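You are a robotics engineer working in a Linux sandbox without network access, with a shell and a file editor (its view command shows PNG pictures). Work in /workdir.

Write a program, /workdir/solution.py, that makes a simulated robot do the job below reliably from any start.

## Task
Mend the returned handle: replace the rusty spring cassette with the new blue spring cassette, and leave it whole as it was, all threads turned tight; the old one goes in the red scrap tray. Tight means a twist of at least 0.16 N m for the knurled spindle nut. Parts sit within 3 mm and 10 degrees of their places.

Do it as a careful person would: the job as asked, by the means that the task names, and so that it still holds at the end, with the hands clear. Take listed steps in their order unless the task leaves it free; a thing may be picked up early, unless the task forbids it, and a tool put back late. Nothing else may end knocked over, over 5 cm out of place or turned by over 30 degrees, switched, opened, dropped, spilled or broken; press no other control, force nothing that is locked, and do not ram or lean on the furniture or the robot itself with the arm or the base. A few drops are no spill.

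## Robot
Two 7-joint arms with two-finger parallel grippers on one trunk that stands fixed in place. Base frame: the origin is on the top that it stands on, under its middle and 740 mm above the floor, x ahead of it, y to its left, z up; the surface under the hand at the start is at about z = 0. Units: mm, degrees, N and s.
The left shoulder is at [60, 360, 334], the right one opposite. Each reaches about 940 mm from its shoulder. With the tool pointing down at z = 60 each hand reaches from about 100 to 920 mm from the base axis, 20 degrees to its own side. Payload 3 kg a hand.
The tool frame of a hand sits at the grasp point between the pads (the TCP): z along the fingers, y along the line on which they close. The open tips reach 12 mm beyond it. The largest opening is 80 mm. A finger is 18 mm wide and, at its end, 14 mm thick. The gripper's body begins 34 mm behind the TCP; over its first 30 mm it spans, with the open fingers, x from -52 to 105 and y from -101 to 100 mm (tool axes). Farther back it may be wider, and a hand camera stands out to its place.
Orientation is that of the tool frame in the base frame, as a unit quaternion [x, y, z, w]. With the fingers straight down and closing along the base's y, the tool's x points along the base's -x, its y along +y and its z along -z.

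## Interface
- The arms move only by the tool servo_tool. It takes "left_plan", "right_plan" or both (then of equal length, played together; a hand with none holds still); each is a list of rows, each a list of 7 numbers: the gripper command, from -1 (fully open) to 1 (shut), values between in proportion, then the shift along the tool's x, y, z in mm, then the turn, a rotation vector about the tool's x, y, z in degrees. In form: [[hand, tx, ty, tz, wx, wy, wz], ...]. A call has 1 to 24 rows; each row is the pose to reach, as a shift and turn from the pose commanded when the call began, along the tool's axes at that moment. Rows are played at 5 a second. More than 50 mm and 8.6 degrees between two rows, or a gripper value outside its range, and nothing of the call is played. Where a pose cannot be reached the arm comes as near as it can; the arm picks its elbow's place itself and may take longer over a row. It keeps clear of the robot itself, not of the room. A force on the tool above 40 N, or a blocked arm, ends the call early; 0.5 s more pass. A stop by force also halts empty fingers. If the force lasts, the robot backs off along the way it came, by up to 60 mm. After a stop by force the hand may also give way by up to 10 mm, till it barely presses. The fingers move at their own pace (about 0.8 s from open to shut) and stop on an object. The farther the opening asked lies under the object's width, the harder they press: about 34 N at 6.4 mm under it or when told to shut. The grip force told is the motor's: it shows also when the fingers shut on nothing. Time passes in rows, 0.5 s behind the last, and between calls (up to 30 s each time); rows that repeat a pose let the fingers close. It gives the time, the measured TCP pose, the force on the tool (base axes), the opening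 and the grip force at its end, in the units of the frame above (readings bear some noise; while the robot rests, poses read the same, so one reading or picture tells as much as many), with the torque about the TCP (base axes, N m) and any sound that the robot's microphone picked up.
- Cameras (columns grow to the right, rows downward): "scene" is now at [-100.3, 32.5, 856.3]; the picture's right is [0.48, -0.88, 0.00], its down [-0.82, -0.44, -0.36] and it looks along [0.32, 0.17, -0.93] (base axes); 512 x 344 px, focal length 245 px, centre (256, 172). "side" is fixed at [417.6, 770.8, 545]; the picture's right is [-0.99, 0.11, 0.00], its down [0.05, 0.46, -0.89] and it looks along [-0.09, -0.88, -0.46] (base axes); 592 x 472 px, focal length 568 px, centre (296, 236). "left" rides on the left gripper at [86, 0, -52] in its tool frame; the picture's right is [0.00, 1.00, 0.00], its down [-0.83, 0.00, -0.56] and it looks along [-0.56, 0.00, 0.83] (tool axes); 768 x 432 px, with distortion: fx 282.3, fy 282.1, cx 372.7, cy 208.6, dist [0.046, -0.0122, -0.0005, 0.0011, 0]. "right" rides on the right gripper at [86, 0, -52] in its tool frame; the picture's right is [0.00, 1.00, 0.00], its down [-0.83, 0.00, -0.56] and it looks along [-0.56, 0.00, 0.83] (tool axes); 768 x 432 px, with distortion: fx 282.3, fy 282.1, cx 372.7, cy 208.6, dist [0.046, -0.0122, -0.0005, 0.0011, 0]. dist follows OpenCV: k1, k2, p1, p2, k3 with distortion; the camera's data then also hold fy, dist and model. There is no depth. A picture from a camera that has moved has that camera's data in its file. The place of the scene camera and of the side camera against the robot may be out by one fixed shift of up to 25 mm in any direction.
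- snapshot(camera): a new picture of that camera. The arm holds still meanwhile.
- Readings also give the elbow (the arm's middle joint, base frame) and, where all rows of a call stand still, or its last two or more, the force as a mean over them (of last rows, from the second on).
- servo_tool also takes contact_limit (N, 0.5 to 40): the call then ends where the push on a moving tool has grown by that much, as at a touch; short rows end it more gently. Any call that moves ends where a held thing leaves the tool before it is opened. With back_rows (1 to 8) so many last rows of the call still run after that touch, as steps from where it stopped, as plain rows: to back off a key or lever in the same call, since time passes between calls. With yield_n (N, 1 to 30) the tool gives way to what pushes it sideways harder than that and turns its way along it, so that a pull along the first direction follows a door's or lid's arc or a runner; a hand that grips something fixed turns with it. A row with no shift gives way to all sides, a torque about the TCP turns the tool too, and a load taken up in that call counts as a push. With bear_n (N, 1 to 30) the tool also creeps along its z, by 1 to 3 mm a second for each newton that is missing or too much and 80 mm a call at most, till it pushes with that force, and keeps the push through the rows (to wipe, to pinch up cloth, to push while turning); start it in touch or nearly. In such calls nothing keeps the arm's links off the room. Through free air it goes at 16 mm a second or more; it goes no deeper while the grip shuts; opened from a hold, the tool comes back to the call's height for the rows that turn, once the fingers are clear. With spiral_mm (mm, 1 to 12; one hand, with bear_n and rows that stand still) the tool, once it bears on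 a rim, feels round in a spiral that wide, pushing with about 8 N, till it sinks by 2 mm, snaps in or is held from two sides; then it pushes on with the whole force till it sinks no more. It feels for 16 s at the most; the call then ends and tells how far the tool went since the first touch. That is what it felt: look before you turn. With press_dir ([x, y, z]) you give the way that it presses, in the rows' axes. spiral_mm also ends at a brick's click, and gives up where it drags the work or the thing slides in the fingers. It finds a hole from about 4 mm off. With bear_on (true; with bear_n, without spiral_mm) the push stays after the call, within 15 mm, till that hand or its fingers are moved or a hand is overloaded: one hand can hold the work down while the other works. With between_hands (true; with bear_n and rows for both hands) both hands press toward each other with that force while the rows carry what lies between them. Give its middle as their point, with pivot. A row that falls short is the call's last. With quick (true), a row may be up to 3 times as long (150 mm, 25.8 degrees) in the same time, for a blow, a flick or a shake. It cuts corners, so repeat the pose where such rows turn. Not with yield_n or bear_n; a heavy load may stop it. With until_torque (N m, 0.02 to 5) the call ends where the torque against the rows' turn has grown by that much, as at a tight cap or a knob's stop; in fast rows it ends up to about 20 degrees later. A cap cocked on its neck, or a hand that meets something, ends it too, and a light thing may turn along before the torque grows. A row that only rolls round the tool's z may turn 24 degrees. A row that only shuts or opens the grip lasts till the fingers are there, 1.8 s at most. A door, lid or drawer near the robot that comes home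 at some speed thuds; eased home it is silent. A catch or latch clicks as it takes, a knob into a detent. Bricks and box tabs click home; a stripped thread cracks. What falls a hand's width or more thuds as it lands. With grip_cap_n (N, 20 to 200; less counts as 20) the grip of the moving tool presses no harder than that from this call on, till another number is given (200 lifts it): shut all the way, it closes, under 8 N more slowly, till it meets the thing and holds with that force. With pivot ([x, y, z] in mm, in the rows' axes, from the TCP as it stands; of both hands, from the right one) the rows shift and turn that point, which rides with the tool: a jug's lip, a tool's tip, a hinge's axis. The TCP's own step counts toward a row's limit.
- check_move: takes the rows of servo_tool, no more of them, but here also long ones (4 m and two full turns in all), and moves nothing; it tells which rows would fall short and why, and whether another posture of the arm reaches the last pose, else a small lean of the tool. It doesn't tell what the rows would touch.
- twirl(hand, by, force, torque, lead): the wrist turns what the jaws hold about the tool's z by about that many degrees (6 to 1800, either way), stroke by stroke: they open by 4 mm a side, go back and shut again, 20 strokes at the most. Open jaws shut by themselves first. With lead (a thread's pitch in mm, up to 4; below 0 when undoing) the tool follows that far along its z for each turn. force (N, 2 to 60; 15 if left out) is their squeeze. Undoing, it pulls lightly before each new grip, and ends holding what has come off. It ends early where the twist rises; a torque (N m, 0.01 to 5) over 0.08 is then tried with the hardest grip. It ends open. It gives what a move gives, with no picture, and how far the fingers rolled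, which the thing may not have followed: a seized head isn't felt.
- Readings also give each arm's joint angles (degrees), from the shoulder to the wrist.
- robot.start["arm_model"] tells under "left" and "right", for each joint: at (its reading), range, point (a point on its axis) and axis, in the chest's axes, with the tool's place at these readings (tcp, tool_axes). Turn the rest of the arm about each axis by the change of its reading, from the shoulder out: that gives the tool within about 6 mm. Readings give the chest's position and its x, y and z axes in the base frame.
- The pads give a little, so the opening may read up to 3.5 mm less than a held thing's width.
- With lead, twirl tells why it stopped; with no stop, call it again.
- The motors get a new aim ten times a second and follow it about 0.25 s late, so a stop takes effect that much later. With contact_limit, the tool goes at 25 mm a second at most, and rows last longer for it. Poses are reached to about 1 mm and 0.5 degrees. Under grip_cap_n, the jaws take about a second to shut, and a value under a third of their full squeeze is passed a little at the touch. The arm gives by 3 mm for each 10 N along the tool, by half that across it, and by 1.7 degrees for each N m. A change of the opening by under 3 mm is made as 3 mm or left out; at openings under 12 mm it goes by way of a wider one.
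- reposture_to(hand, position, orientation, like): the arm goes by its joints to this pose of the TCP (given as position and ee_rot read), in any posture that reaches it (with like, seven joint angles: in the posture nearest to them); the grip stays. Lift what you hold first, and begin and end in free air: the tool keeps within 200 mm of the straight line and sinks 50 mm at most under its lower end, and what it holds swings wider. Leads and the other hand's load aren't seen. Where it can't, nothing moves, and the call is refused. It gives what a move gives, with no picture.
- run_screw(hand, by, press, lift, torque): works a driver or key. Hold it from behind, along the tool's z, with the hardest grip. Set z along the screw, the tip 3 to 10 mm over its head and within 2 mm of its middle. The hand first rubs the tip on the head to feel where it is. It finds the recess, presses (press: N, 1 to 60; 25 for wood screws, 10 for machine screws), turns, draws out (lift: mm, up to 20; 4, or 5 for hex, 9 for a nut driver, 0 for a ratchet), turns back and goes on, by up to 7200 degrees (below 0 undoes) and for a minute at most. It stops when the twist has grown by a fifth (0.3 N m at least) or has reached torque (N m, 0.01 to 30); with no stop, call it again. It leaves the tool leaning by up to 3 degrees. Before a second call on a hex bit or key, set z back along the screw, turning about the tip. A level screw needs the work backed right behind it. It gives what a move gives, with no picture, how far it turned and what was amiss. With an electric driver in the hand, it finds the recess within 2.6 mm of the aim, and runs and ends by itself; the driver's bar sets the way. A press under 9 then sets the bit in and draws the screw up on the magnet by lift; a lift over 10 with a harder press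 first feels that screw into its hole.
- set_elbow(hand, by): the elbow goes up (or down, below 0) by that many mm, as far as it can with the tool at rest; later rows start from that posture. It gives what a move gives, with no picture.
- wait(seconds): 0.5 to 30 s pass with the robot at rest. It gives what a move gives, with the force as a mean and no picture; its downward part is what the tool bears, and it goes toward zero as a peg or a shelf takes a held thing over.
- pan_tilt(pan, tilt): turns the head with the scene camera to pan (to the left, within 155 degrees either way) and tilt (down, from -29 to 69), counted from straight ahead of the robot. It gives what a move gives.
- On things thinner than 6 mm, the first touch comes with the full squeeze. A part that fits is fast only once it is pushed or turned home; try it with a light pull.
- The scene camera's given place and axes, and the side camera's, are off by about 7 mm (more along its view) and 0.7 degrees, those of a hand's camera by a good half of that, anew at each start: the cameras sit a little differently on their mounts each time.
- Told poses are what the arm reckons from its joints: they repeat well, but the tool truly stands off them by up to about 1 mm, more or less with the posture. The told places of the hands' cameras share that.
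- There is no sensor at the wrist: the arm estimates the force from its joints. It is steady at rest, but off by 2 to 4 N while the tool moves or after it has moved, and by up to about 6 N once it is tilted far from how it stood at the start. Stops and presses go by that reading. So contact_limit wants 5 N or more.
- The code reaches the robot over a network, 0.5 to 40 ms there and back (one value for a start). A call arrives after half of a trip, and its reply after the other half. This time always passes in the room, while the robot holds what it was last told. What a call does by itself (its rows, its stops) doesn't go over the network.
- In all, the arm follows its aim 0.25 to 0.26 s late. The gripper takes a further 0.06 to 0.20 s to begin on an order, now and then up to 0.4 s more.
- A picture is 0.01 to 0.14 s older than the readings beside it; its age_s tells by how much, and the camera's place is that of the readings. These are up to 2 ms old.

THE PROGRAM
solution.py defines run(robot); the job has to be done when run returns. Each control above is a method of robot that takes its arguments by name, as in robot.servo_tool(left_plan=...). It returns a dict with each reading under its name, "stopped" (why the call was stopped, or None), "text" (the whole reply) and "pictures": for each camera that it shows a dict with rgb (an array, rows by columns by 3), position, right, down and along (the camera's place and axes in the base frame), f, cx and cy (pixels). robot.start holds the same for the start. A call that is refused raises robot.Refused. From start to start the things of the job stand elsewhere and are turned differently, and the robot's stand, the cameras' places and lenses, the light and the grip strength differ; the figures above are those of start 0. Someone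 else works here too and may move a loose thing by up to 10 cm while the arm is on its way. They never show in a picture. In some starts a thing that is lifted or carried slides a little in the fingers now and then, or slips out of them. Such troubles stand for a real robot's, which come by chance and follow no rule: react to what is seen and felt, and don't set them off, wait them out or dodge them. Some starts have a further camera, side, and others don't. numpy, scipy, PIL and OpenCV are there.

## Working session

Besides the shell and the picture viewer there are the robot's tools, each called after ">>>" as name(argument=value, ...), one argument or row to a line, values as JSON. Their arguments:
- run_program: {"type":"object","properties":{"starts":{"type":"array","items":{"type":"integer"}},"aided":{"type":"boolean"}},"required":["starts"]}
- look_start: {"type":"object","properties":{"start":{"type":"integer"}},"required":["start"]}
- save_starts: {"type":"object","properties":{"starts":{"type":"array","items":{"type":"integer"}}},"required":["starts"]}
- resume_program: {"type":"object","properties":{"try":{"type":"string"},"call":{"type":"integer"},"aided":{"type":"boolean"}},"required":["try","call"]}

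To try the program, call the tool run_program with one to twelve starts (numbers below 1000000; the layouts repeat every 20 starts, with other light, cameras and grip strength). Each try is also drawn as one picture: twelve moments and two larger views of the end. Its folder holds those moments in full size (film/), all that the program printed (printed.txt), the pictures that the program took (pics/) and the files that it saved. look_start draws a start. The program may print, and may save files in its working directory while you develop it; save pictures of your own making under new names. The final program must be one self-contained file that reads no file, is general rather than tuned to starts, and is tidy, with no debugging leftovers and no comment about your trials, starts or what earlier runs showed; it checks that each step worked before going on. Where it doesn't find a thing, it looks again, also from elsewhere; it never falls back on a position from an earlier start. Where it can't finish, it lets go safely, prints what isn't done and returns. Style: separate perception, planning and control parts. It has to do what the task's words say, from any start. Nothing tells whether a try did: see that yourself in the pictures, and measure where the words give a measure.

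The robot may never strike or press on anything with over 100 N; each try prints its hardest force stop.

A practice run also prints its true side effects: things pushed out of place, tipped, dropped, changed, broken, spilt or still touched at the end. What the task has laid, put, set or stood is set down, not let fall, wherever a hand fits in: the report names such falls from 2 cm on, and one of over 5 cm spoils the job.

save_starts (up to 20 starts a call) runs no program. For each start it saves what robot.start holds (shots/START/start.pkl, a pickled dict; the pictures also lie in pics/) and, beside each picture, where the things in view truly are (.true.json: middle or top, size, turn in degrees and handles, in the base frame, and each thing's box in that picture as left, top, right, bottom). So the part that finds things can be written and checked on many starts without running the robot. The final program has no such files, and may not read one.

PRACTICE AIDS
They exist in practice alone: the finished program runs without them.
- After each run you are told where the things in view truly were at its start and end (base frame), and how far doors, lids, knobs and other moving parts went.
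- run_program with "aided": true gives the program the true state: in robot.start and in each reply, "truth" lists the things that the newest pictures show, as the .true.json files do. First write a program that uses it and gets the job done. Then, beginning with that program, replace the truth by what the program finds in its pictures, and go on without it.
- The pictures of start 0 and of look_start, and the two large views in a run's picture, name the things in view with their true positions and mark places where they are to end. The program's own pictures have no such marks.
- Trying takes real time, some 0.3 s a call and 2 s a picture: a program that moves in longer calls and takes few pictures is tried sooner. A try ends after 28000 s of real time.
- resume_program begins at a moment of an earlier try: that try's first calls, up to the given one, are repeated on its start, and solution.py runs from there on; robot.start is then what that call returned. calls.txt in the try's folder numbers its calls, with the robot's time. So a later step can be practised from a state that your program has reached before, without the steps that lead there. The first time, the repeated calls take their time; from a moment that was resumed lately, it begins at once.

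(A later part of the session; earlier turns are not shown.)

```bash
cd /workdir; sed -n 1,330p src/d_control.py
```

```text
# ======================================================================================
# Control
# ======================================================================================

GRIP_FORCE = 40.0
TIGHT = 0.25                                    # N m; the job asks for 0.16, and the arm's reading is rough
SEEN = 0.5                                      # the share of its outline by which a part counts as seen
SLIDE = 5.0                                     # how far a part may slide down in the fingers unnoticed
CARRY_HEIGHT = STUD_TOP + 15
STILL = np.eye(4)
SURVEY_SPOTS = ((290, -60, 0), (290, 170, 0), (290, -270, 0), (150, -130, 0), (150, 130, 0))
SWEEP_SPOTS = [(130, y, 0) for y in (-170, 0, 170)] + [(340, y, 0) for y in (-500, -300, -100, 100, 300, 500)]


@dataclass
class Load:
    """A part in the hand, and the tool's pose in the part's frame."""
    part: Part
    grip: np.ndarray

    @property
    def balls(self):
        balls = part_balls(self.part)
        return np.c_[carry(inverse(self.grip), balls[:, :3]), balls[:, 3]]


class Arm:
    """One arm with its gripper and camera. Its aim is the pose last commanded, its pose the one last read."""

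    def __init__(self, robot, side):
        self.robot, self.side = robot, side
        self.mount_error, self.calibrated, self.first_views = np.zeros(6), False, []
        self.jaw_command, self.load, self.heard = -1.0, None, ""
        self.read(robot.start)
        self.aim = self.pose

    def read(self, reply):
        def reading(name):
            return np.array(reply[f"{self.side}_{name}"], float)

        self.pose = shift(*reading("position"))
        self.pose[:3, :3] = Rotation.from_quat(reading("ee_rot")).as_matrix()
        self.joints, self.opening = reading("joint angles"), float(reading("opening"))
        self.heard += "".join(line for line in reply["text"].splitlines() if line.startswith("heard"))

    def call(self, control, **arguments):
        """Use one of the robot's controls, and notice at once when the load is lost."""
        try:
            reply = getattr(self.robot, control)(**arguments)
        except self.robot.Refused as refusal:
            raise Blocked(f"{control} was refused: {refusal}") from None
        self.read(reply)
        if self.load and not self.holds(self.load.part, self.load.grip):
            self.load, self.aim = None, self.pose
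            raise Mishap("it has slipped out of the fingers")
        return reply

    def look(self):
        return View(self.robot.snapshot(camera=self.side)["pictures"][self.side], self.mount_error)

    def play(self, steps, **options):
        """Play poses that are given from the aim, one row each. False if the call was stopped."""
        plan = np.array([[self.jaw_command, *step[:3, 3], *rotation_vector(step)] for step in steps])
        stopped = self.call("servo_tool", **{f"{self.side}_plan": plan.tolist()}, **options)["stopped"]
        self.aim = self.pose if stopped or "bear_n" in options else self.aim @ steps[-1]
        return not stopped

    def move(self, target, step=25.0, **options):
        """Go straight to the target, so many mm a row. False if the call was stopped."""
        while True:
            rest = inverse(self.aim) @ target
            way, spin = rest[:3, 3], rotation_vector(rest)
            count = int(max(np.linalg.norm(way) / step, np.linalg.norm(spin) / 8)) + 1
            shares = np.arange(1, min(count, 24) + 1) / count
            if not self.play([shift(*way * share) @ turn(*spin * share) for share in shares], **options):
                return False
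            if count <= 24:
                return True

    def is_at(self, target):
        miss = inverse(target) @ self.pose
        return np.linalg.norm(miss[:3, 3]) < 2 and np.linalg.norm(rotation_vector(miss)) < 2

    def reach(self, target, **options):
        """Go straight to the target through free air, and see to it that the tool is there."""
        for _ in range(3):
            unhindered = self.move(target, **options)
            if self.is_at(target):
                return
            if not unhindered:
                raise Blocked("the hand was stopped on its way")
            self.aim = self.pose
        raise Blocked("the hand fell short of its place")

    def swing(self, pose, posture):
        """Go by the joints to the pose, in about that posture."""
        stopped = self.call("reposture_to", hand=self.side, position=pose[:3, 3].tolist(), like=posture.tolist(),
                            orientation=Rotation.from_matrix(pose[:3, :3]).as_quat().tolist())["stopped"]
        self.aim = pose if self.is_at(pose) else self.pose
        if stopped:
            raise Mishap(f"the arm was {stopped}")

    def open(self, opening):
        self.jaw_command, self.load = 1 - 2 * min(opening, WIDEST) / WIDEST, None
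        self.play([STILL])

    def shut(self):
        self.jaw_command = 1.0
        self.play([STILL] * 3, grip_cap_n=GRIP_FORCE)

    def holds(self, part, grip=STILL):
        """Whether the jaws are as far apart as the part keeps them, across its width or its faces."""
        least, most = (part.height,) * 2 if abs(grip[2, 1]) > 0.7 else (2 * part.radius, part.radius + part.reach)
        return least - 4.5 < self.opening < most + 2.5

    def twirl(self, by, force):
        """Turn what is between the jaws along its thread. Returns how far, and whether it stopped early."""
        self.load = None
        reply = self.call("twirl", hand=self.side, by=by, force=force, lead=float(np.sign(by)) * THREAD_PITCH)
        self.aim = self.pose
        return abs(reply["fingers rolled"]), bool(reply["stopped"])


class Job:
    """The steps of the repair. One arm works at a time, while the other is parked."""

    def __init__(self, robot):
        chest = shift(*robot.start["chest position"])
        chest[:3, :3] = np.transpose(robot.start["chest axes"])
        self.arms = {side: Arm(robot, side) for side in OTHER}
        self.room = Room({side: Chain(robot.start["arm_model"][side], chest) for side in OTHER})
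        self.planner = Planner(self.room)
        self.arm = self.arms["right"]
        self.fitter = self.stance = None
        self.survey_spots = list(SURVEY_SPOTS)

    def steps(self):
        plan = self.planner
        return [("find the handle, the tray and the new cassette", self.survey),
                ("take off the dust cup", lambda: self.bring(CUP, plan.bench)),
                ("take off the nut", lambda: self.bring(NUT, plan.plate)),
                ("take off the stop cam", lambda: self.bring(CAM, plan.plate)),
                ("put the rusty cassette in the scrap tray", lambda: self.bring(OLD, plan.tray)),
                ("fit the blue cassette", lambda: self.bring(NEW, plan.spindle)),
                ("fit the stop cam", lambda: self.bring(CAM, plan.spindle)),
                ("fit the nut and turn it tight", lambda: self.bring(NUT, plan.spindle)),
                ("press on the dust cup", lambda: self.bring(CUP, plan.spindle))]

    # ---- getting about ----

    def follow(self, postures, end=None):
        """Go through the postures, by the joints or else with the tool along the same way; end is the last pose."""
        arm, chain, hops = self.arm, self.room.chains[self.arm.side], []
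        for start, goal in zip([arm.joints] + postures, postures):
            hops += list(np.linspace(start, goal, int(np.abs(goal - start)[:6].max() / 45) + 2)[1:])
        poses = chain.forward(np.array(hops))[0]
        if end is not None:
            poses[-1] = end
        for pose, posture in zip(poses, hops):
            try:
                arm.swing(pose, posture)
            except Blocked:
                for stop in [*chain.forward(np.linspace(arm.joints, posture, 5)[1:-1])[0], pose]:
                    arm.reach(stop)

    def travel(self, posture, pose=None):
        arm = self.arm
        self.stance = arm.side, posture
        way = self.planner.route(arm.side, arm.joints, posture, arm.opening, arm.load and arm.load.balls)
        if way is None:
            raise Blocked("there is no free way for the arm")
        self.follow(way, pose)

    def use(self, side):
        """Make ready to work with one arm: the other is parked, and this one's camera is calibrated."""
        self.park(self.arms[OTHER[side]])
        self.arm = self.arms[side]
        if not self.arm.calibrated:
            self.calibrate()

    def park(self, arm):
        self.arm, parking = arm, self.room.parking[arm.side]
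        if np.abs(arm.joints - parking).max() > 20:
            self.travel(parking)

    def centre_wrist(self):
        """Roll the hand till its last joint has room to turn either way."""
        arm = self.arm
        arm.reach(arm.aim @ turn(0, 0, self.room.chains[arm.side].roll_to_middle(arm.joints)))

    def back_off(self):
        """Take the open hand away from whatever it is next to."""
        arm = self.arm
        if arm.pose[2, 3] < 70 + PLATE_TOP * self.room.over_handle(arm.pose):
            arm.reach(arm.aim @ shift(0, 0, -HOVER))

    def views_from(self, postures):
        """Each of the postures that the arm gets to, with the picture from there."""
        for posture in postures:
            with contextlib.suppress(Blocked):
                self.travel(posture)
                yield posture, self.arm.look()

    def views_of(self, spot, *sights):
        """Pictures of the spot, one for each distance and lean, or as near to them as the arm can get."""
        def postures(distance, lean):
            for farther, steeper in itertools.product((0, 45, 90), (0, 12, -12)):
                yield from self.planner.sights(arm.side, spot, distance + farther, lean + steeper, arm.joints, taken)[:2]

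        arm, taken = self.arm, []
        for sight in sights:
            for _, view in itertools.islice(self.views_from(itertools.islice(postures(*sight), 2)), 1):
                taken.append(view.place)
                yield view

    def revisit(self):
        """Pairs of pictures of the handle: those that were taken first, and new ones from the same places."""
        self.use(self.fitter)
        return [(before, after) for posture, before in self.arm.first_views for _, after in self.views_from([posture])]

    def overviews(self):
        """Pictures of the bench from above, each from another place."""
        for _ in SURVEY_SPOTS:
            self.survey_spots.append(self.survey_spots.pop(0))
            yield from self.views_of(self.survey_spots[-1], (430, STRAIGHT_DOWN))

    # ---- finding things ----

    def survey(self):
        room = self.room
        for side in ("left", "right"):
            self.arm = self.arms[side]
            self.follow([room.chains[side].drawn_in(self.arm.joints)] + [room.parking[side]] * (side == "left"))
        views, handle = [], None
        for view in self.overviews():
            views.append(view)
            handle = find_handle(view) if handle is None else handle
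            room.tray = find_tray(view) if room.tray is None else room.tray
            if handle is not None and room.tray is not None:
                break
        else:
            raise Trouble("the handle or the scrap tray is not to be seen")
        slanted = list(self.views_of(handle[:3, 3] + [230, 0, 0], (500, 10)))
        room.handle, room.leaflet = handle, find_leaflet(views[-1:] + slanted, handle)
        room.parts = {part: raised(handle, part.seat) @ turn(0, 0, part.lug_way) for part in (OLD, CAM, NUT, CUP)}
        self.fitter = self.planner.fitter()
        self.use(self.fitter)
        tries = [find_part(view, NEW, shift(250, 0, 0), 520, lambda places: room.open_bench(places, 2)) for view in views]
        room.parts[NEW], share = max(tries, key=lambda found: found[1])
        if share < SEEN:
            self.search(NEW, room.parts[NEW][:3, 3])

    def calibrate(self):
        """Learn how the camera sits on the hand, and where exactly the handle is."""
        arm, room = self.arm, self.room
        arm.first_views = list(self.views_from(self.planner.calibration_postures(arm.side, arm.joints)))
        arm.calibrated, views = True, [view for _, view in arm.first_views]
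        mount_error, handle, share = calibrate(views, room.handle) if len(views) >= 3 else (None, None, 0)
        if share > 0.4:
            arm.mount_error = mount_error
            if arm.side == self.fitter:
                room.set_handle(handle)
        elif arm.side == self.fitter:
            raise Trouble("the handle is not seen well enough to work on it")

    def sweep(self, spot):
        """Close pictures of the whole bench, one at a time, those near the spot first."""
        for place in sorted(np.array(SWEEP_SPOTS), key=lambda place: np.linalg.norm(place - spot)):
            self.use(self.planner.onlooker(place, self.arm.side))
            yield from self.views_of(place, (280, STRAIGHT_DOWN))

    def search(self, part, spot):
        """Look for a part, however it lies: at the spot first, then all over the bench."""
        room, tried, best = self.room, [], (0.0, None, None)
        room.parts.pop(part, None)
        room.fallen.discard(part)
        views = list(self.views_of(spot, (280, STRAIGHT_DOWN), (280, 10)))
        on_spindle = [find_on_spindle(view, part, room.handle) for view in views]
        if len(views) > 1 and min(share for _, share in on_spindle) > SEEN:
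            room.parts[part] = on_spindle[-1][0]
            return
        pairs = self.revisit() if part in (NUT, CAM) else []
        for views in filter(None, itertools.chain([[after for _, after in pairs], views], zip(self.sweep(spot)))):
            places = room.resting_places(part, views[0].aim, 230)
            found = find_fallen(views, part, places[~unchanged(pairs, places + [0, 0, 10])], room.floor_for(part))
            for middle in [part.middle(pose) for pose, score in found[:3] if score > 0.7 * part.plain]:
                if best[0] < part.plain and all(np.linalg.norm(middle - other) > 12 for other in tried):
                    tried.append(middle)
                    best = max(best, self.inspect(part, middle), key=lambda seen: seen[0])
            if best[0] >= part.plain:
                break
        if best[0] < 0.8 * part.plain:
            raise Trouble(f"the {part.name} is not to be seen")
        self.note(part, *best[1:])

    def inspect(self, part, middle):
        """Take a close look at what may be the part. Returns the score, its pose and the pictures."""
        room = self.room
        self.use(self.planner.onlooker(middle, self.arm.side))
        views = list(self.views_of(middle, (200, STRAIGHT_DOWN), (200, 5), (200, 5)))
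        places = room.resting_places(part, middle, 18)
        found = find_fallen(views, part, np.vstack([places, places + [0, 0, 8]]), room.floor_for(part)) if views[1:] else []
        return (found[0][1], found[0][0], views) if found else (0.0, None, None)

    def note(self, part, pose, views):
        """Take down how a part lies that has been found: flat on something known, or else as fallen."""
        room, level, share = self.room, pose, 0.0
        if tilt(pose) < 15 and apart(pose, room.handle) < 4:
            level, share = find_on_spindle(views[-1], part, room.handle)
        elif tilt(pose) < 1 and abs(pose[2, 3] - room.floor(pose[None, :3, 3])[0]) < 1:
            level, share = find_part(views[0], part, pose, 3)
        if share > SEEN:
            room.parts[part] = level
        else:
            room.parts[part] = pose if tilt(pose) > 15 else frame(part.middle(pose) - [0, 0, part.height / 2])
            room.fallen.add(part)

    def locate(self, part, view):
        """Find a part in a close view. Returns by how many mm and degrees it lay off."""
        room, expected, flipped = self.room, self.room.parts[part], False
        if part in room.stacked():
            pose, share = find_on_spindle(view, part, room.handle)
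        else:
            pose, share = find_part(view, part, expected, 12)
            if share < SEEN:
                pose, share = find_part(view, part, expected, 120, lambda places: room.floor(places) == places[:, 2])
            flipped = upside_down(view, part, pose) != (part in room.upside_down)
        if share < SEEN - 0.1 * (part is CUP):
```

```bash
cd /workdir; sed -n 331,620p src/d_control.py
```

```text
            raise Mishap("it is not seen where it should be")
        room.parts[part] = pose
        room.upside_down ^= {part} if flipped else set()
        turned = 180 if flipped else abs(wrap(heading(pose) - heading(expected))) * part.keyed
        return np.linalg.norm((pose - expected)[:3, 3]), turned

    def check_tray(self, view):
        """See that the tray stands where it stood; if not, find it again."""
        room, last = self.room, self.room.tray
        for view in itertools.chain([view], self.overviews()):
            tray = find_tray(view, last)
            if tray is not None:
                room.tray = tray
                break
        else:
            raise Trouble("the scrap tray is not to be seen")
        if apart(tray, last) > 12 or abs(wrap(2 * (heading(tray) - heading(last)))) > 20:
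            raise Mishap("the tray has been moved")

    # ---- moving parts ----

    def bring(self, part, goal_of):
        """Carry a part to its goal, by way of the bench where one grip or one arm won't do."""
        upset = False
        for _ in range(14):
            try:
                if upset:
                    self.recover(part)
                upset, goal = False, goal_of(part)
                leg = self.approach(part, goal)
                self.take(part, leg)
                self.put(self.turn_over() if part in self.room.upside_down else leg.goal)
                if leg.goal is goal:
                    return
            except Mishap as mishap:
                print(f"The {part.name}: {mishap}. Trying again.")
                upset = True
                if isinstance(mishap, Blocked):
                    self.planner.shun(*self.stance)
        raise Trouble(f"too many mishaps with the {part.name}")

    def approach(self, part, goal):
        """Bring a hand over the part, wherever it has got to. Returns the plan for the carry."""
        leg = None
        for _ in range(6):
            if leg is None:
                self.room.make_way(self.room.parts[part][:3, 3])
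                leg = self.planner.next_leg(part, goal, self.fitter)
            if leg is None:
                raise Trouble(f"no arm can carry the {part.name} to its place")
            self.use(leg.side)
            tool = leg.tool(self.room.parts[part])
            costs, postures = self.planner.stances(leg.side, tool[None], leg.opening, part)
            if np.isinf(costs[0]):
                leg = None
                continue
            hover, self.stance = tool @ shift(0, 0, -HOVER), (leg.side, postures[0])
            if np.abs(postures[0] - self.arm.joints).max() < 15 and apart(hover, self.arm.pose) < 60:
                self.arm.reach(hover)
            else:
                self.travel(postures[0], hover)
            distance, angle = (0, 0) if part in self.room.fallen else self.locate(part, self.arm.look())
            if distance < 2 and angle < 3:
                return leg
            if distance > 12 or angle > 15:
                leg = None
        raise Mishap("it does not stay in its place")

    def take(self, part, leg):
        arm, room = self.arm, self.room
        pose, stacked = room.parts[part], part in room.stacked()
        tool = leg.tool(pose)
        arm.open(leg.opening)
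        self.close_on(part, tool, leg.grip)
        if stacked and part is NUT:
            pose = self.unscrew(pose)
        grip = inverse(pose) @ arm.pose
        arm.load = Load(part, grip @ shift(0, part.middle(inverse(grip))[1], 0))
        del room.parts[part]
        room.fallen.discard(part)
        if stacked and part is CUP:
            arm.move(raised(arm.aim, 16), step=1.5)
        self.lift()
        if stacked and part is NUT:
            self.centre_wrist()

    def close_on(self, part, tool, grip):
        """Bring the open jaws round the part and shut them."""
        arm = self.arm
        arm.reach(tool @ shift(0, 0, -40))
        arm.reach(tool, step=5, contact_limit=10)
        arm.shut()
        if not arm.holds(part, grip):
            raise Mishap("the jaws did not close on it")

    def lift(self):
        """Raise the hand till what it holds is clear of the stud, or well off the bench."""
        arm, balls = self.arm, self.arm.load.balls
        underside = (carry(arm.pose, balls[:, :3])[:, 2] - balls[:, 3]).min()
        if underside > PLATE_TOP - 5:
            arm.reach(raised(arm.aim, max(0, CARRY_HEIGHT - underside)), step=6)
        elif underside < 30:
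            arm.reach(arm.aim @ shift(0, 0, -45))

    def turn_over(self):
        """Pass the load, which is upside down, to the other hand. Returns where that can set it down."""
        giver, taker = self.arm, self.arms[OTHER[self.arm.side]]
        part = giver.load.part
        grip, stances = self.planner.meeting(giver.side, part, giver.load.grip)
        try:
            for self.arm in (giver, taker):
                tool, posture = stances[self.arm.side]
                self.travel(posture, tool @ shift(0, 0, -HOVER))
            giver.reach(stances[giver.side][0])
            taker.open(part.opening)
            self.close_on(part, giver.pose @ inverse(giver.load.grip) @ part.flip @ grip, grip)
            giver.open(part.opening)
            taker.load = Load(part, grip)
            self.room.upside_down.remove(part)
        finally:
            holder, free = (taker, giver) if taker.load else (giver, taker)
            free.open(part.opening)
            free.reach(free.aim @ shift(0, 0, -HOVER))
            self.park(free)
            self.arm = holder
        return self.planner.rest(part, grip)

    def put(self, goal):
        """Carry the load to the goal, put it there, and see that it is there."""
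        arm, room, part, grip = self.arm, self.room, self.arm.load.part, self.arm.load.grip
        _, place, posture = self.planner.best_place(arm.side, part, grip, goal, arm.joints)
        if place is None:
            raise Mishap("with this grip the arm does not reach its place")
        tool = place @ grip
        above = raised(tool, min(45, CARRY_HEIGHT - place[2, 3]))
        self.travel(room.chains[arm.side].solve(above[None], posture[None])[0][0], above)
        if goal.kind == "tray":
            self.check_tray(arm.look())
            self.travel(room.chains[arm.side].solve(above[None], posture[None])[0][0], above)
        if goal.kind != "spindle":
            self.set_down(tool)
        else:
            {NUT: self.screw_on, CUP: self.press_on}.get(part, self.slip_on)(tool)
        room.parts[part] = place
        arm.open(part.opening)
        arm.reach(arm.aim @ shift(0, 0, -HOVER))
        if goal.kind == "rest":
            return self.recover(part)
        view = arm.look()
        distance, angle = self.locate(part, view)
        if goal.kind == "tray":
            self.check_tray(view)
        if goal.kind == "spindle" and (distance > 3 or angle > 8) or goal.kind == "tray" and distance > 20:
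            raise Mishap("it does not lie as it should")

    def set_down(self, tool):
        """Lower the load till it touches."""
        arm = self.arm
        for _ in range(3):
            arm.move(raised(tool, -2.5), step=3, contact_limit=6)
            if arm.pose[2, 3] < tool[2, 3] + 2:
                return
        if arm.pose[2, 3] > tool[2, 3] + SLIDE + 3:
            raise Blocked("something is in the way")

    def recover(self, part):
        """Get to where the part lies at a known place and the hand is empty."""
        arm, room = self.arm, self.room
        if arm.load:
            self.lift()
            return self.put(self.planner.rest(part, arm.load.grip))
        last = room.parts.pop(part, arm.pose)
        room.upside_down.discard(part)
        arm.open(max(arm.opening, part.opening))
        self.back_off()
        self.use(arm.side)
        spot = last[:3, 3] * [1, 1, 0] + [0, 0, PLATE_TOP * room.over_handle(last) + 10]
        self.search(part, spot)

    def withdraw(self):
        """Leave nothing in the hand, and the hand clear of the work."""
        arm = self.arm
        with contextlib.suppress(Trouble):
            if arm.load:
                self.recover(arm.load.part)
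        with contextlib.suppress(Trouble):
            if arm.load:
                arm.move(raised(arm.aim, -arm.aim[2, 3]), step=3, contact_limit=6)
        with contextlib.suppress(Trouble):
            arm.open(max(arm.opening, arm.load.part.opening if arm.load else 0))
            self.back_off()
            self.travel(self.room.parking[arm.side])

    # ---- work on the spindle ----

    def unscrew(self, pose):
        """Undo the gripped nut till it is free. Returns its pose then."""
        arm = self.arm
        height, middles = arm.pose[2, 3] - pose[2, 3], []
        for _ in range(6):
            arm.twirl(-800, GRIP_FORCE)
            middles.append(arm.pose[:2, 3])
            if arm.holds(NUT):
                arm.shut()
                if len(middles) > 2:
                    self.room.set_handle(frame((*np.mean(middles, axis=0), 0), heading(self.room.handle)))
                return raised(self.room.handle, arm.pose[2, 3] - height)
        raise Mishap("it does not come off its thread")

    def slip_on(self, tool):
        """Lower a keyed part over the stud and the square, feeling for the way where it catches."""
        def seated():
            return arm.pose[2, 3] < tool[2, 3] + SLIDE

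        arm = self.arm
        wiggle = [turn(0, 0, 5 * np.sin(phase)) for phase in np.linspace(0, 2 * np.pi, 17)[1:]]
        for attempt in range(4):
            if attempt > 1:
                arm.play(wiggle, bear_n=6, yield_n=3)
            arm.move(raised(arm.aim, tool[2, 3] - 2 - arm.aim[2, 3]), step=2, contact_limit=7)
            if not seated():
                arm.play([STILL] * 2, bear_n=8, spiral_mm=3 + attempt)
            if seated():
                arm.play([STILL] * 3, bear_n=8)
                return
        raise Mishap("it does not go down on the spindle")

    def screw_on(self, tool):
        """Set the nut on the stud, run it down its thread and turn it tight."""
        arm, whole = self.arm, 360 * THREAD_TURNS
        start = raised(tool, THREAD_TURNS * THREAD_PITCH)
        arm.move(raised(start, -2), step=1.5, contact_limit=6)
        if arm.pose[2, 3] > start[2, 3] + 1.2:
            arm.play([STILL] * 2, bear_n=6, spiral_mm=4)
        self.room.parts[NUT] = raised(self.room.handle, NUT.rests[1])
        rolled = 0.0
        for _ in range(7):
            angle, stopped = arm.twirl(720, 15)
            rolled += angle
            if rolled > whole + (-200 if stopped else 200):
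                return self.tighten(tool)
            arm.reach(tool_pose((*tool[:2, 3], arm.pose[2, 3]), heading(arm.pose) + 180))
        raise Mishap("it does not run down its thread")

    def tighten(self, tool):
        """Turn the nut with the hardest grip till the twist has been reached in two strokes running."""
        arm, reached = self.arm, 0
        roll = self.room.chains[arm.side].roll_to_middle(arm.joints)
        start = tool_pose(tool[:3, 3], heading(arm.pose) + 180) @ turn(0, 0, np.clip(roll - 30, -170, 170))
        for _ in range(10):
            arm.open(NUT.opening - 10)
            arm.reach(start)
            arm.shut()
            if not arm.holds(NUT):
                break
            free = arm.play([turn(0, 0, angle) for angle in range(8, 49, 8)], until_torque=TIGHT)
            reached = 0 if free else reached + 1
            if reached == 2:
                arm.play([turn(0, 0, angle) for angle in (8, 16, 24)])
                return
        raise Mishap("it does not turn tight")

    def press_on(self, tool):
        """Press the cup down till it is heard to snap home."""
        arm = self.arm
        arm.heard = ""
        arm.move(raised(tool, -1), step=2, contact_limit=8)
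        if arm.pose[2, 3] > tool[2, 3] + SLIDE:
            arm.play([STILL] * 2, bear_n=8, spiral_mm=5)
        arm.play([STILL] * 10, bear_n=30)
        if "snap" not in arm.heard:
            arm.move(raised(arm.aim, -15), step=1)
        if "snap" not in arm.heard:
            raise Mishap("it does not snap home")


def run(robot):
    job = Job(robot)
    steps = job.steps()
    try:
        while steps:
            steps[0][1]()
            print("Done:", steps.pop(0)[0])
    except Trouble as trouble:
        print(f"Stopped: {trouble}. Not done: {'; '.join(name for name, _ in steps)}.")
    job.withdraw()
```

```bash
cd /workdir; sed -n 298,314p src/c_planning.py; cat dev/hooks.py; cat dev/ed.py; cat dev/ds.sh dev/sum.sh
```

```text
        self.shunned[side].append(posture)

    def clearance(self, side, joints, opening, solids, load=None):
        """For each posture the gap between the arm, with its load (balls in the tool frame), and the solids."""
        chain = self.room.chains[side]
        hand = hand_balls(opening) if load is None else np.vstack([hand_balls(opening), load])
        return np.minimum(gaps(solids, carry(chain.forward(joints)[0], hand[:, :3]), hand[:, 3]),
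                          gaps(solids, *chain.forearm(joints)))

    def stances(self, side, tools, opening, part=None, back=HOVER):
        """For each tool pose: what it costs to work there (inf if the arm can't), and the posture to look from."""
        room, chain = self.room, self.room.chains[side]
        solids = room.trunk() + room.parked_arm(side) + room.furniture() + room.loose([part])
        (fingers, body), hovers = np.split(hand_balls(opening), [FINGER_BALLS]), tools @ shift(0, 0, -back)
        gap = np.min([gaps(solids, carry(tools @ shift(0, 0, -back * share), body[:, :3]), body[:, 3])
                      for share in (0, 0.33, 0.67, 1)], axis=0)
        gap = np.minimum(gap, (carry(tools, body[:, :3])[..., 2] - body[:, 3]).min(1))


# ---- dev hooks ----
import time as _time
np.set_printoptions(suppress=True, linewidth=220, precision=2)
_S = dict(n=0, truth={}, t=0)
def _xyz(p): return '(%.1f %.1f %.1f y%.1f t%.1f)' % (*p[:3, 3], heading(p), tilt(p))
def _extra(rep):
    skip = ('time_s', 'left_', 'right_', 'chest', 'head pan', 'right joints', 'left joints')
    s = ' | '.join(l for l in rep['text'].split('\n') if not l.startswith(skip))
    for a, b in (('the force on the tool changed by as much as was asked', 'TOUCH'), ("; the commanded pose now lies on the row's line, as far along as the tool got", ''),
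                 ('; the commanded pose is now the measured one', ''), ('stopped in row ', 'row'), (' (left hand):', ''), (' (right hand):', ''),
                 ('it sank and bears again, or is held from two sides', 'SANK'), (' tool went since the first touch', '')):
        s = s.replace(a, b)
    return s[:200]
class _Spy:
    def __init__(self, robot): self.r = robot; self.start = robot.start; self.Refused = robot.Refused
    def __getattr__(self, control):
        def f(**a):
            side = a.get('hand') or a.get('camera') or ('left' if 'left_plan' in a else 'right')
            try: rep = getattr(self.r, control)(**a)
            except self.Refused as e:
                print('   REFUSED', control, side, np.round(a.get('position', 0)), np.round(a.get('like', 0)), e); raise
            _S['n'] += 1
            if control == 'snapshot':
                _S['truth'] = {t['name']: t for t in rep.get('truth', [])}
                print('   #%d look' % _S['n'], side, {n[:4]: (t['centre'], t['yaw'], t['tilt']) for n, t in _S['truth'].items() if n.split()[-1] in ('cassette', 'cam', 'nut', 'cup') and abs(t['tilt']) > 2} or '')
                return rep
            pose = shift(*rep[side + '_position']); pose[:3, :3] = Rotation.from_quat(rep[side + '_ee_rot']).as_matrix(); q = np.array(rep[side + '_joint angles'])
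            opts = ' '.join('%s=%g' % (k[:6], v) for k, v in a.items() if k not in ('left_plan', 'right_plan', 'hand', 'position', 'orientation', 'like'))
            rows = a.get(side + '_plan')
            print('   #%d %.0fs %s %s %s %s%s f%s op%.1f/%.0f %s' % (_S['n'], rep['time_s'], side[0], control[:5] + (str(len(rows)) if rows else ''), opts, _xyz(pose @ turn(0, 180, 0)),
                  ' q' + str(np.round(q).astype(int).tolist()).replace(' ', '') if control != 'servo_tool' else '', str(np.round(rep[side + '_wrist_force']).astype(int).tolist()).replace(' ', ''), rep[side + '_opening'], rep[side + '_finger_force'], _extra(rep)),
                  ('dq %.0f' % np.abs(q - a['like']).max()) if 'like' in a else '')
            return rep
        return f
def _true(part):
    for n, t in _S['truth'].items():
        if part.name in n: return 'TRUE %s y%s t%s' % (t['centre'], t['yaw'], t['tilt'])
    return ''
_fp = find_part
def find_part(view, part, near, span, *a, **k):
    pose, share = _fp(view, part, near, span, *a, **k)
    if share > .3 or span < 500: print('  find', part.name[:9], span, _xyz(pose), 'share %.2f' % share, _true(part))
    return pose, share
_fs = find_on_spindle
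def find_on_spindle(view, part, handle):
    pose, share = _fs(view, part, handle)
    print('  spindle', part.name[:9], _xyz(pose), 'dz %.1f' % (pose[2, 3] - part.seat), 'share %.2f' % share, _true(part)); return pose, share
_ff = find_fallen
_CASES = []
def find_fallen(views, part, places, floor):
    r = _ff(views, part, places, floor); close = _S.get('inspecting', False); room = _S['job'].room
    t = [t for n, t in _S['truth'].items() if part.name in n]
    _CASES.append(dict(part=part.name, close=close, views=[(v.n, v.me) for v in views], places=places.astype(np.float32) if close else None, true=t[0] if t else None,
                       handle=room.handle, tray=room.tray, leaflet=room.leaflet, parts={p.name: q for p, q in room.parts.items()}))
    print('  INSPECT' if close else '  fallen', part.name[:9], len(views), ' | '.join('%.2f (%.0f %.0f %.0f) t%.0f b%.0f' % (sc, *part.middle(l), tilt(l), bearing(l[:3, 2])) for l, sc in r[:2 if close else 3]), _true(part)); return r
_insp = Job.inspect
def _insp2(self, *a):
    _S['inspecting'] = True
    try: return _insp(self, *a)
    finally: _S['inspecting'] = False
Job.inspect = _insp2
_look = Arm.look
def _look2(self):
    v = _look(self); v.n, v.me = _S['n'], self.mount_error.copy(); return v
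Arm.look = _look2
_init = Job.__init__
def _init2(self, robot): _init(self, robot); _S['job'] = self
Job.__init__ = _init2
_un = unchanged
def unchanged(pairs, points):
    r = _un(pairs, points)
    if pairs:
        t = [t['centre'] for n, t in _S['truth'].items() if 'nut' in n or 'cam' in n]
        def vals(p):
            o, n = (np.array([v.sample(v.project(p + grid(8, 8, 4)), LIGHT) for v in vs]) for vs in zip(*pairs)); return ','.join('%.0f/%.0f' % (100 * a, 100 * b) for a, b in zip((n - o).std(1), o.std(1)))
        print('  UNCHANGED %.2f' % r.mean(), 'foot %.2f plate %.2f' % tuple(r[points[:, 2] == z + 10].mean() if (points[:, 2] == z + 10).any() else -1 for z in (8, 80)), [(p, vals(np.array(p, float)), bool(_un(pairs, np.array([p], float))[0])) for p in t])
    return r
_ud = upside_down
def upside_down(view, part, pose):
    r = _ud(view, part, pose)
    if r: print('  UPSIDE DOWN', part.name[:9], _true(part))
    return r
_cal = calibrate
def calibrate(views, handle):
    r = _cal(views, handle); print('  calibrate', len(views), r[0], _xyz(handle), '->', _xyz(r[1]), 'share %.2f' % r[2]); return r
for _n in ('find_handle', 'find_tray', 'find_leaflet'):
    def _w(f, n):
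        def g(*a):
            r = f(*a); print('  ' + n, None if r is None else _xyz(r)); return r
        return g
    globals()[_n] = _w(globals()[_n], _n)
_nl = Planner.next_leg
def _next(self, part, goal, fitter):
    t = _time.process_time(); leg = _nl(self, part, goal, fitter)
    print('  leg', part.name[:9], leg and (leg.side, _xyz(leg.tool(self.room.parts[part]) @ turn(0, 180, 0)), 'aside %.0f' % leg.aside, 'direct' if leg.goal is goal else 'relay' if leg.goal.kind != 'rest' else 'righting, to tilt %.0f' % tilt(leg.goal.places[0]), 'cost %.1f' % leg.cost), '%.1fs' % (_time.process_time() - t)); return leg
Planner.next_leg = _next
_run = run
def run(robot):
    try: _run(_Spy(robot))
    except Exception:
        import traceback; print(traceback.format_exc())
    finally:
        import pickle; pickle.dump(_CASES, open('cases.pkl', 'wb')); print('.' * 2600)
P, C, B, H = 'src/c_planning.py', 'src/d_control.py', 'src/b_perception.py', 'src/a_head.py'
def sub(path, old, new):
    s = open(path).read(); assert s.count(old) == 1, (path, old, s.count(old)); open(path, 'w').write(s.replace(old, new))
def between(path, start, end, new):
    s = open(path).read(); assert s.count(start) == 1, (start, s.count(start)); a = s.index(start); b = s.index(end, a); open(path, 'w').write(s[:a] + new + s[b:])
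#!/bin/bash
# ds.sh RUNPREFIX : short summary of a run with drops
cd /workdir; for d in $(ls -d runs/$1_* | sort -V); do echo "== $d done $(grep -c ^Done $d/printed.txt) calls $(wc -l < $d/calls.txt)"; awk '/#[0-9]+ /{match($0,/#[0-9]+/); n=substr($0,RSTART,RLENGTH)} /LANDED|Trying again|Stopped|Traceback|Error|passed its limit/ && !/forced drop/{print "  " n, $0}' $d/printed.txt | sed -E 's/ Trying again.//; s/ spring cassette//g; s/array//g; s/[][(),]//g; s/\. / /g; s/ +/ /g; s/LANDED //; s/.tilt. /t/; s/Not done.*//; s/spindle nut/nut/; s/stop cam/cam/; s/dust cup/cup/' | cut -c1-120 | head -${2:-16}; done
#!/bin/bash
# sum.sh RUNPREFIX
cd /workdir; for d in $(ls -d runs/$1_* | sort -V); do echo "== $d done $(grep -c ^Done $d/printed.txt) calls $(wc -l < $d/calls.txt) relays $(grep -c "'relay'" $d/printed.txt)"; awk '/#[0-9]+ /{match($0,/#[0-9]+/); n=substr($0,RSTART,RLENGTH)} /Trying again|Stopped|REFUSED|Traceback|Error|look (left|right) \{/{print "   " n, $0}' $d/printed.txt | sed 's/ Trying again.//; s/ spring cassette//' | cut -c1-170 | head -${2:-12}; done
```

```bash
cd /workdir; cat dev/t13.py; cat dev/drops.py; ls runs | tr '\n' ' ' | cut -c1-3000; df -h /workdir | tail -1
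```

```text
# compare nominal finder old/new + telltale strengths on all hover pictures of the given runs
import sys, re; sys.path.insert(0,'/workdir/dev')
exec(open('/workdir/dev/tp.py').read()); from pic import files
PARTS={p.name[:9]:p for p in (NEW,OLD,CAM,NUT,CUP)}
def cases(run):
    F=files(run); me={'left':np.zeros(6),'right':np.zeros(6)}; n=side=None; handle=None
    for l in open(f'/workdir/runs/{run}/printed.txt'):
        m=re.search(r'#(\d+) look (\w+)',l)
        if m: n,side=int(m[1]),m[2]
        m=re.search(r'calibrate \d \[(.*?)\].*-> \((\S+) (\S+) \S+ y(\S+)',l)
        if m:
            me[side]=np.array(m[1].split(),float)
            if handle is None: handle=frame((float(m[2]),float(m[3]),0),float(m[4]))
        m=re.search(r'  (find|spindle) (.{8,9}?) (12 )?\((\S+) (\S+) (\S+) y(\S+) t\S+\).* share (\S+) ?(.*)',l)
        if m and (m[1]=='spindle' or m[3]) and m[2] in PARTS:
            yield run,n,m[1],PARTS[m[2]],frame(tuple(map(float,m.group(4,5,6))),float(m[7])),float(m[8]),m[9],F[n],me[side],handle
if __name__=='__main__':
  for run in sorted(r.split('/')[-1] for a in sys.argv[1:] for r in glob.glob('/workdir/runs/'+a+'*')):
    for run,n,kind,part,pose,share,true,f,me,handle in cases(run):
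        v=View(load(f),me); out=''
        if part in (NEW,OLD,NUT):
            p2,s2=find_part(v,part,pose,12) if kind=='find' else find_on_spindle(v,part,handle)
            out='d %s dyaw %.1f share %.2f->%.2f'%((p2-pose)[:3,3].round(1),wrap(heading(p2)-heading(pose)),share,s2); pose=p2
        if part.telltale and kind=='find':
            r,c,s,u=part.telltale
            st=find_edges(v,ring(r,part.height,c,s,15,skip=135),frame(pose[:3,3],bearing(pose[:3,3]-v.place)),2.5)[2]
            out+=' tell %.3f'%np.median(st)
        if out: print(part.name[:5],kind[:4],run[4:],n,'z%.0f'%pose[2,3],out,true.split()[-1:] )


# ---- dev: forced drops ----
_D = dict(rng=None, count={}, goal=None)
DROP_LIMIT = {'dust cup': 1, 'spindle nut': 1, 'stop cam': 1, 'rusty spring cassette': 1, 'blue spring cassette': 1}
_take0, _lift0 = Job.take, Job.lift
def _take(self, part, leg):
    if _D['rng'] is None: _D['rng'] = np.random.default_rng(int(abs(self.room.handle[:2, 3].sum()) * 1000))
    key = part.name, leg.goal.kind == 'spindle'
    n = _D['count'].get(key, 0); _D['want'] = n < DROP_LIMIT[part.name] and leg.goal.kind != 'aside'; _D['goal'] = leg.goal
    _D['count'][key] = n + 1
    _take0(self, part, leg)
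    if not _D['want']: return
    arm, rng, chain = self.arm, _D['rng'], self.room.chains[self.arm.side]
    grip = arm.load.grip
    _, place, posture = self.planner.best_place(arm.side, part, grip, leg.goal, arm.joints)
    if place is None: return
    above = raised(place @ grip, min(45, CARRY_HEIGHT - place[2, 3]))
    way = self.planner.route(arm.side, arm.joints, chain.solve(above[None], posture[None])[0][0], arm.opening, arm.load.balls)
    if way is None: return
    stops = [arm.joints] + way
    poses = chain.forward(np.vstack([np.linspace(a, b, 200) for a, b in zip(stops, stops[1:])]))[0]
    rows = [poses[0]]
    for p in poses:
        d = inverse(rows[-1]) @ p
        if np.linalg.norm(d[:3, 3]) > (10 if len(rows) < 2 or part in (NUT, CAM) else 20) or np.linalg.norm(rotation_vector(d)) > 7: rows.append(p)
    rows = rows[1:22]
    if len(rows) < 2: return
    k = int(rng.integers(0, min(len(rows), 14)))
    if leg.goal.kind == 'spindle' and len(rows) < 21: k = int(rng.integers(max(0, len(rows) - 10), len(rows)))
    rows = rows[:k + 3]
    steps = [inverse(arm.aim) @ r for r in rows]
    op = 1 - 2 * min(part.opening, WIDEST) / WIDEST
    plan = [[1.0 if i < k else op, *s[:3, 3], *rotation_vector(s)] for i, s in enumerate(steps)]
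    arm.load = None; arm.jaw_command = op
    arm.call('servo_tool', **{arm.side + '_plan': np.array(plan).tolist()}); arm.aim = arm.pose
    print('DROP', part.name, 'at', _xyz(rows[k] @ inverse(grip)), 'rel', (rows[k][:2, 3] - self.room.handle[:2, 3]).round())
    _D['report'] = part
    raise Mishap('forced drop')
Job.take = _take
_search0 = Job.search
def _search(self, part, *a, **k):
    try: return _search0(self, part, *a, **k)
    finally:
        if _D.get('report') is part:
            _D['report'] = None; h = self.room.handle[:3, 3]
            t = [t for n, t in _S['truth'].items() if part.name in n]
            print('LANDED', part.name, t and ((np.array(t[0]['centre']) - h).round(), 'tilt', t[0]['tilt']), 'found', part in self.room.parts and ((self.room.parts[part][:3, 3] - h).round(), round(tilt(self.room.parts[part]))))
Job.search = _search
002_start1 003_start1 004_start1 005_start1 006_start1 007_start1 008_start1 009_start1 010_start1 011_start1 012_start1 013_start1 014_start1 015_start1 015_start2 015_start3 016_start1 016_start2 016_start3 016_start4 016_start7 016_start8 017_start1 018_start1 019_start2 019_start7 020_start0 020_start15 020_start2 020_start5 020_start6 020_start7 021_start2 022_start1 022_start2 022_start7 023_start2 024_start0 024_start10 024_start12 024_start14 024_start15 024_start17 024_start18 024_start5 024_start6 024_start9 025_start1 026_start1 026_start11 026_start13 026_start16 026_start19 026_start2 026_start3 026_start4 026_start7 026_start8 027_start1 028_start1 028_start8 029_start12 029_start5 030_start5 031_start1 031_start10 031_start13 031_start14 031_start16 031_start2 031_start4 031_start6 031_start8 031_start9 032_start12 032_start6 033_start0 033_start10 033_start14 033_start17 033_start3 033_start7 
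/dev/vda        252G  2.5G   79G   4% /
```

```bash
cd /workdir; cat dev/lg.sh dev/f.sh dev/crop.py dev/pic.py; ls runs/033_start0 runs/033_start0/pics | head -20; grep -n "spindle spindle" runs/033_start*/printed.txt | cut -c1-170 | head -50
```

```text
#!/bin/bash
# lg.sh RUN FROM_PATTERN N [width] [before]
cd /workdir; grep -v "^\.\.\.\." runs/$1/printed.txt | grep -B${5:-0} -A${3:-30} -m1 -- "$2" | cut -c1-${4:-170}
f () 
{ 
    grep -v "^\.\.\.\." runs/$1/printed.txt | awk -v a=$2 -v b=$3 '/#[0-9]+ /{match($0,/#[0-9]+/); n=substr($0,RSTART+1,RLENGTH-1)+0} n>=a && n<=b' | grep -Ev "${4:-zzzz}" | cut -c1-${5:-175}
}
f "$@"
# crop.py cols k half run:call:x,y,z ... -> v/a.png
import sys; sys.path.insert(0,'/workdir/dev')
exec(open('/workdir/dev/tp.py').read()); from pic import files
cols,k,half=int(sys.argv[1]),float(sys.argv[2]),int(sys.argv[3]); ims=[]
for a in sys.argv[4:]:
    run,calls,p=a.split(':'); p=np.array([float(x) for x in p.split(',')])
    for c in calls.split(','):
        d=load(files(run)[int(c)]); v=View(d,np.zeros(6)); u=np.clip(v.project(p[None])[0],0,[767,431]).astype(int)
        im=cv2.copyMakeBorder(d['rgb'],200,200,200,200,0)[u[1]+200-half:u[1]+200+half,u[0]+200-half:u[0]+200+half]
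        im=cv2.resize(im,None,fx=k,fy=k,interpolation=cv2.INTER_CUBIC); cv2.putText(im,'%s:%s d%.0f'%(run[4:],c,np.linalg.norm(v.place-p)),(3,12),0,.4,(255,255,0),1); ims.append(im)
sheet(ims,cols)
# pic.py cols scale run:call ... -> v/a.png ; call = hook number
import sys, glob, re, cv2, numpy as np
def files(run):
    looks=[int(m.group(1)) for m in re.finditer(r'#(\d+) look', open(f'/workdir/runs/{run}/printed.txt').read())]
    pics=sorted(f for f in glob.glob(f'/workdir/runs/{run}/pics/*.png') if not re.search(r'/000_',f))
    return dict(zip(looks,pics))
if __name__=='__main__':
    cols,scale=int(sys.argv[1]),float(sys.argv[2]); ims=[]
    for a in sys.argv[3:]:
        run,calls=a.split(':')
        for c in calls.split(','):
            im=cv2.resize(cv2.imread(files(run)[int(c)]),None,fx=scale,fy=scale,interpolation=cv2.INTER_AREA)
            cv2.putText(im,run+':'+c,(4,14),0,.45,(0,255,255),1); ims.append(im)
    h,w=ims[0].shape[:2]; W=np.zeros((h*((len(ims)+cols-1)//cols),w*cols,3),np.uint8)
    for n,i in enumerate(ims): W[n//cols*h:n//cols*h+h,n%cols*w:n%cols*w+w]=i
    cv2.imwrite('/workdir/v/a.png',W)
runs/033_start0:
calls.txt
cases.pkl
film
film.png
pics
printed.txt
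solution.py

runs/033_start0/pics:
000_left.json
000_left.png
000_right.json
000_right.png
000_scene.json
000_scene.png
000_side.json
000_side.png
008_right.json
008_right.png
runs/033_start0/printed.txt:219:  spindle spindle n (199.8 -69.7 102.0 y0.1 t0.0) dz 0.0 share 0.85 TRUE [200.0, -70.0, 108.0] y-90.0 t0
runs/033_start0/printed.txt:239:  spindle spindle n (199.8 -70.1 102.0 y0.1 t0.0) dz 0.0 share 0.63 TRUE [200.0, -21.0, 86.0] y170.0 t0
runs/033_start0/printed.txt:240:  spindle spindle n (199.8 -70.1 102.0 y0.1 t0.0) dz 0.0 share 0.42 TRUE [200.0, -21.0, 86.0] y170.0 t0
runs/033_start0/printed.txt:1078:  spindle spindle n (199.8 -70.1 102.0 y0.1 t0.0) dz 0.0 share 0.67 TRUE [193.0, 5.0, 86.0] y-145.0 t180
runs/033_start0/printed.txt:1079:  spindle spindle n (199.8 -70.1 102.0 y0.1 t0.0) dz 0.0 share 0.54 TRUE [193.0, 5.0, 86.0] y-145.0 t180
runs/033_start0/printed.txt:1084:  spindle spindle n (199.8 -70.1 102.0 y0.1 t0.0) dz 0.0 share 0.52 TRUE [193.0, 5.0, 86.0] y-145.0 t180
runs/033_start0/printed.txt:1096:  spindle spindle n (199.8 -70.1 102.0 y0.1 t0.0) dz 0.0 share 0.69 TRUE [193.0, 5.0, 86.0] y-145.0 t180
runs/033_start0/printed.txt:1097:  spindle spindle n (199.8 -70.1 102.0 y0.1 t0.0) dz 0.0 share 0.63 TRUE [193.0, 5.0, 86.0] y-145.0 t180
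runs/033_start0/printed.txt:1101:  spindle spindle n (199.8 -70.1 102.0 y0.1 t0.0) dz 0.0 share 0.40 TRUE [193.0, 5.0, 86.0] y-145.0 t180
runs/033_start0/printed.txt:1108:  spindle spindle n (199.8 -70.1 102.0 y0.1 t0.0) dz 0.0 share 0.71 TRUE [193.0, 5.0, 86.0] y-145.0 t180
runs/033_start0/printed.txt:1109:  spindle spindle n (199.8 -70.1 102.0 y0.1 t0.0) dz 0.0 share 0.58 TRUE [193.0, 5.0, 86.0] y-145.0 t180
runs/033_start0/printed.txt:1113:  spindle spindle n (199.8 -70.1 102.0 y0.1 t0.0) dz 0.0 share 0.40 TRUE [193.0, 5.0, 86.0] y-145.0 t180
runs/033_start0/printed.txt:1120:  spindle spindle n (199.8 -70.1 102.0 y0.1 t0.0) dz 0.0 share 0.71 TRUE [193.0, 5.0, 86.0] y-145.0 t180
runs/033_start0/printed.txt:1121:  spindle spindle n (199.8 -70.1 102.0 y0.1 t0.0) dz 0.0 share 0.62 TRUE [193.0, 5.0, 86.0] y-145.0 t180
runs/033_start0/printed.txt:1125:  spindle spindle n (199.8 -70.1 102.0 y0.1 t0.0) dz 0.0 share 0.52 TRUE [193.0, 5.0, 86.0] y-145.0 t180
runs/033_start0/printed.txt:1137:  spindle spindle n (199.8 -70.1 102.0 y0.1 t0.0) dz 0.0 share 0.71 TRUE [193.0, 5.0, 86.0] y-145.0 t180
runs/033_start0/printed.txt:1138:  spindle spindle n (199.8 -70.1 102.0 y0.1 t0.0) dz 0.0 share 0.62 TRUE [193.0, 5.0, 86.0] y-145.0 t180
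runs/033_start0/printed.txt:1142:  spindle spindle n (199.8 -70.1 102.0 y0.1 t0.0) dz 0.0 share 0.52 TRUE [193.0, 5.0, 86.0] y-145.0 t180
runs/033_start0/printed.txt:1154:  spindle spindle n (199.8 -70.1 102.0 y0.1 t0.0) dz 0.0 share 0.69 TRUE [193.0, 5.0, 86.0] y-145.0 t180
runs/033_start0/printed.txt:1155:  spindle spindle n (199.8 -70.1 102.0 y0.1 t0.0) dz 0.0 share 0.56 TRUE [193.0, 5.0, 86.0] y-145.0 t180
runs/033_start0/printed.txt:1159:  spindle spindle n (199.8 -70.1 102.0 y0.1 t0.0) dz 0.0 share 0.44 TRUE [193.0, 5.0, 86.0] y-145.0 t180
runs/033_start0/printed.txt:1166:  spindle spindle n (199.8 -70.1 102.0 y0.1 t0.0) dz 0.0 share 0.71 TRUE [193.0, 5.0, 86.0] y-145.0 t180
runs/033_start0/printed.txt:1167:  spindle spindle n (199.8 -70.1 102.0 y0.1 t0.0) dz 0.0 share 0.56 TRUE [193.0, 5.0, 86.0] y-145.0 t180
runs/033_start0/printed.txt:1171:  spindle spindle n (199.8 -70.1 102.0 y0.1 t0.0) dz 0.0 share 0.50 TRUE [193.0, 5.0, 86.0] y-145.0 t180
runs/033_start0/printed.txt:1183:  spindle spindle n (199.8 -70.1 102.0 y0.1 t0.0) dz 0.0 share 0.71 TRUE [193.0, 5.0, 86.0] y-145.0 t180
runs/033_start0/printed.txt:1184:  spindle spindle n (199.8 -70.1 102.0 y0.1 t0.0) dz 0.0 share 0.67 TRUE [193.0, 5.0, 86.0] y-145.0 t180
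runs/033_start0/printed.txt:1188:  spindle spindle n (199.8 -70.1 102.0 y0.1 t0.0) dz 0.0 share 0.44 TRUE [193.0, 5.0, 86.0] y-145.0 t180
runs/033_start0/printed.txt:1195:  spindle spindle n (199.8 -70.1 102.0 y0.1 t0.0) dz 0.0 share 0.69 TRUE [193.0, 5.0, 86.0] y-145.0 t180
runs/033_start0/printed.txt:1196:  spindle spindle n (199.8 -70.1 102.0 y0.1 t0.0) dz 0.0 share 0.60 TRUE [193.0, 5.0, 86.0] y-145.0 t180
runs/033_start0/printed.txt:1200:  spindle spindle n (199.8 -70.1 102.0 y0.1 t0.0) dz 0.0 share 0.38 TRUE [193.0, 5.0, 86.0] y-145.0 t180
runs/033_start0/printed.txt:1207:  spindle spindle n (199.8 -70.1 102.0 y0.1 t0.0) dz 0.0 share 0.73 TRUE [193.0, 5.0, 86.0] y-145.0 t180
runs/033_start0/printed.txt:1208:  spindle spindle n (199.8 -70.1 102.0 y0.1 t0.0) dz 0.0 share 0.58 TRUE [193.0, 5.0, 86.0] y-145.0 t180
runs/033_start0/printed.txt:1212:  spindle spindle n (199.8 -70.1 102.0 y0.1 t0.0) dz 0.0 share 0.42 TRUE [193.0, 5.0, 86.0] y-145.0 t180
runs/033_start0/printed.txt:1219:  spindle spindle n (199.8 -70.1 102.0 y0.1 t0.0) dz 0.0 share 0.71 TRUE [193.0, 5.0, 86.0] y-145.0 t180
runs/033_start0/printed.txt:1220:  spindle spindle n (199.8 -70.1 102.0 y0.1 t0.0) dz 0.0 share 0.60 TRUE [193.0, 5.0, 86.0] y-145.0 t180
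runs/033_start0/printed.txt:1224:  spindle spindle n (199.8 -70.1 102.0 y0.1 t0.0) dz 0.0 share 0.46 TRUE [193.0, 5.0, 86.0] y-145.0 t180
runs/033_start0/printed.txt:1231:  spindle spindle n (199.8 -70.1 102.0 y0.1 t0.0) dz 0.0 share 0.71 TRUE [193.0, 5.0, 86.0] y-145.0 t180
runs/033_start0/printed.txt:1232:  spindle spindle n (199.8 -70.1 102.0 y0.1 t0.0) dz 0.0 share 0.65 TRUE [193.0, 5.0, 86.0] y-145.0 t180
runs/033_start0/printed.txt:1236:  spindle spindle n (199.8 -70.1 102.0 y0.1 t0.0) dz 0.0 share 0.48 TRUE [193.0, 5.0, 86.0] y-145.0 t180
runs/033_start0/printed.txt:1243:  spindle spindle n (199.8 -70.1 102.0 y0.1 t0.0) dz 0.0 share 0.71 TRUE [193.0, 5.0, 86.0] y-145.0 t180
runs/033_start0/printed.txt:1244:  spindle spindle n (199.8 -70.1 102.0 y0.1 t0.0) dz 0.0 share 0.63 TRUE [193.0, 5.0, 86.0] y-145.0 t180
runs/033_start0/printed.txt:1248:  spindle spindle n (199.8 -70.1 102.0 y0.1 t0.0) dz 0.0 share 0.52 TRUE [193.0, 5.0, 86.0] y-145.0 t180
runs/033_start10/printed.txt:82:  spindle spindle n (199.9 -20.2 102.0 y-0.6 t0.0) dz 0.0 share 0.90 TRUE [200.0, -20.0, 108.0] y-90.0 t0
runs/033_start10/printed.txt:102:  spindle spindle n (199.9 -20.6 102.0 y-0.6 t0.0) dz 0.0 share 0.44 TRUE [279.0, -220.0, 13.0] y86.0 t90
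runs/033_start10/printed.txt:103:  spindle spindle n (199.9 -20.6 102.0 y-0.6 t0.0) dz 0.0 share 0.25 TRUE [279.0, -220.0, 13.0] y86.0 t90
runs/033_start10/printed.txt:149:  spindle spindle n (199.9 -20.6 102.0 y-0.6 t0.0) dz 0.0 share 0.00 TRUE [226.0, -397.0, 6.0] y-73.0 t0
runs/033_start10/printed.txt:150:  spindle spindle n (199.9 -20.6 102.0 y-0.6 t0.0) dz 0.0 share 0.00 TRUE [226.0, -397.0, 6.0] y-73.0 t0
runs/033_start10/printed.txt:213:  spindle spindle n (199.9 -20.6 102.0 y-0.6 t0.0) dz 0.0 share 0.00 TRUE [307.0, -278.0, 6.0] y-107.0 t0
runs/033_start10/printed.txt:214:  spindle spindle n (199.9 -20.6 102.0 y-0.6 t0.0) dz 0.0 share 0.00 TRUE [307.0, -278.0, 6.0] y-107.0 t0
runs/033_start14/printed.txt:77:  spindle spindle n (250.4 30.0 102.0 y0.7 t0.0) dz 0.0 share 0.94 TRUE [250.0, 30.0, 108.0] y-90.0 t0
```

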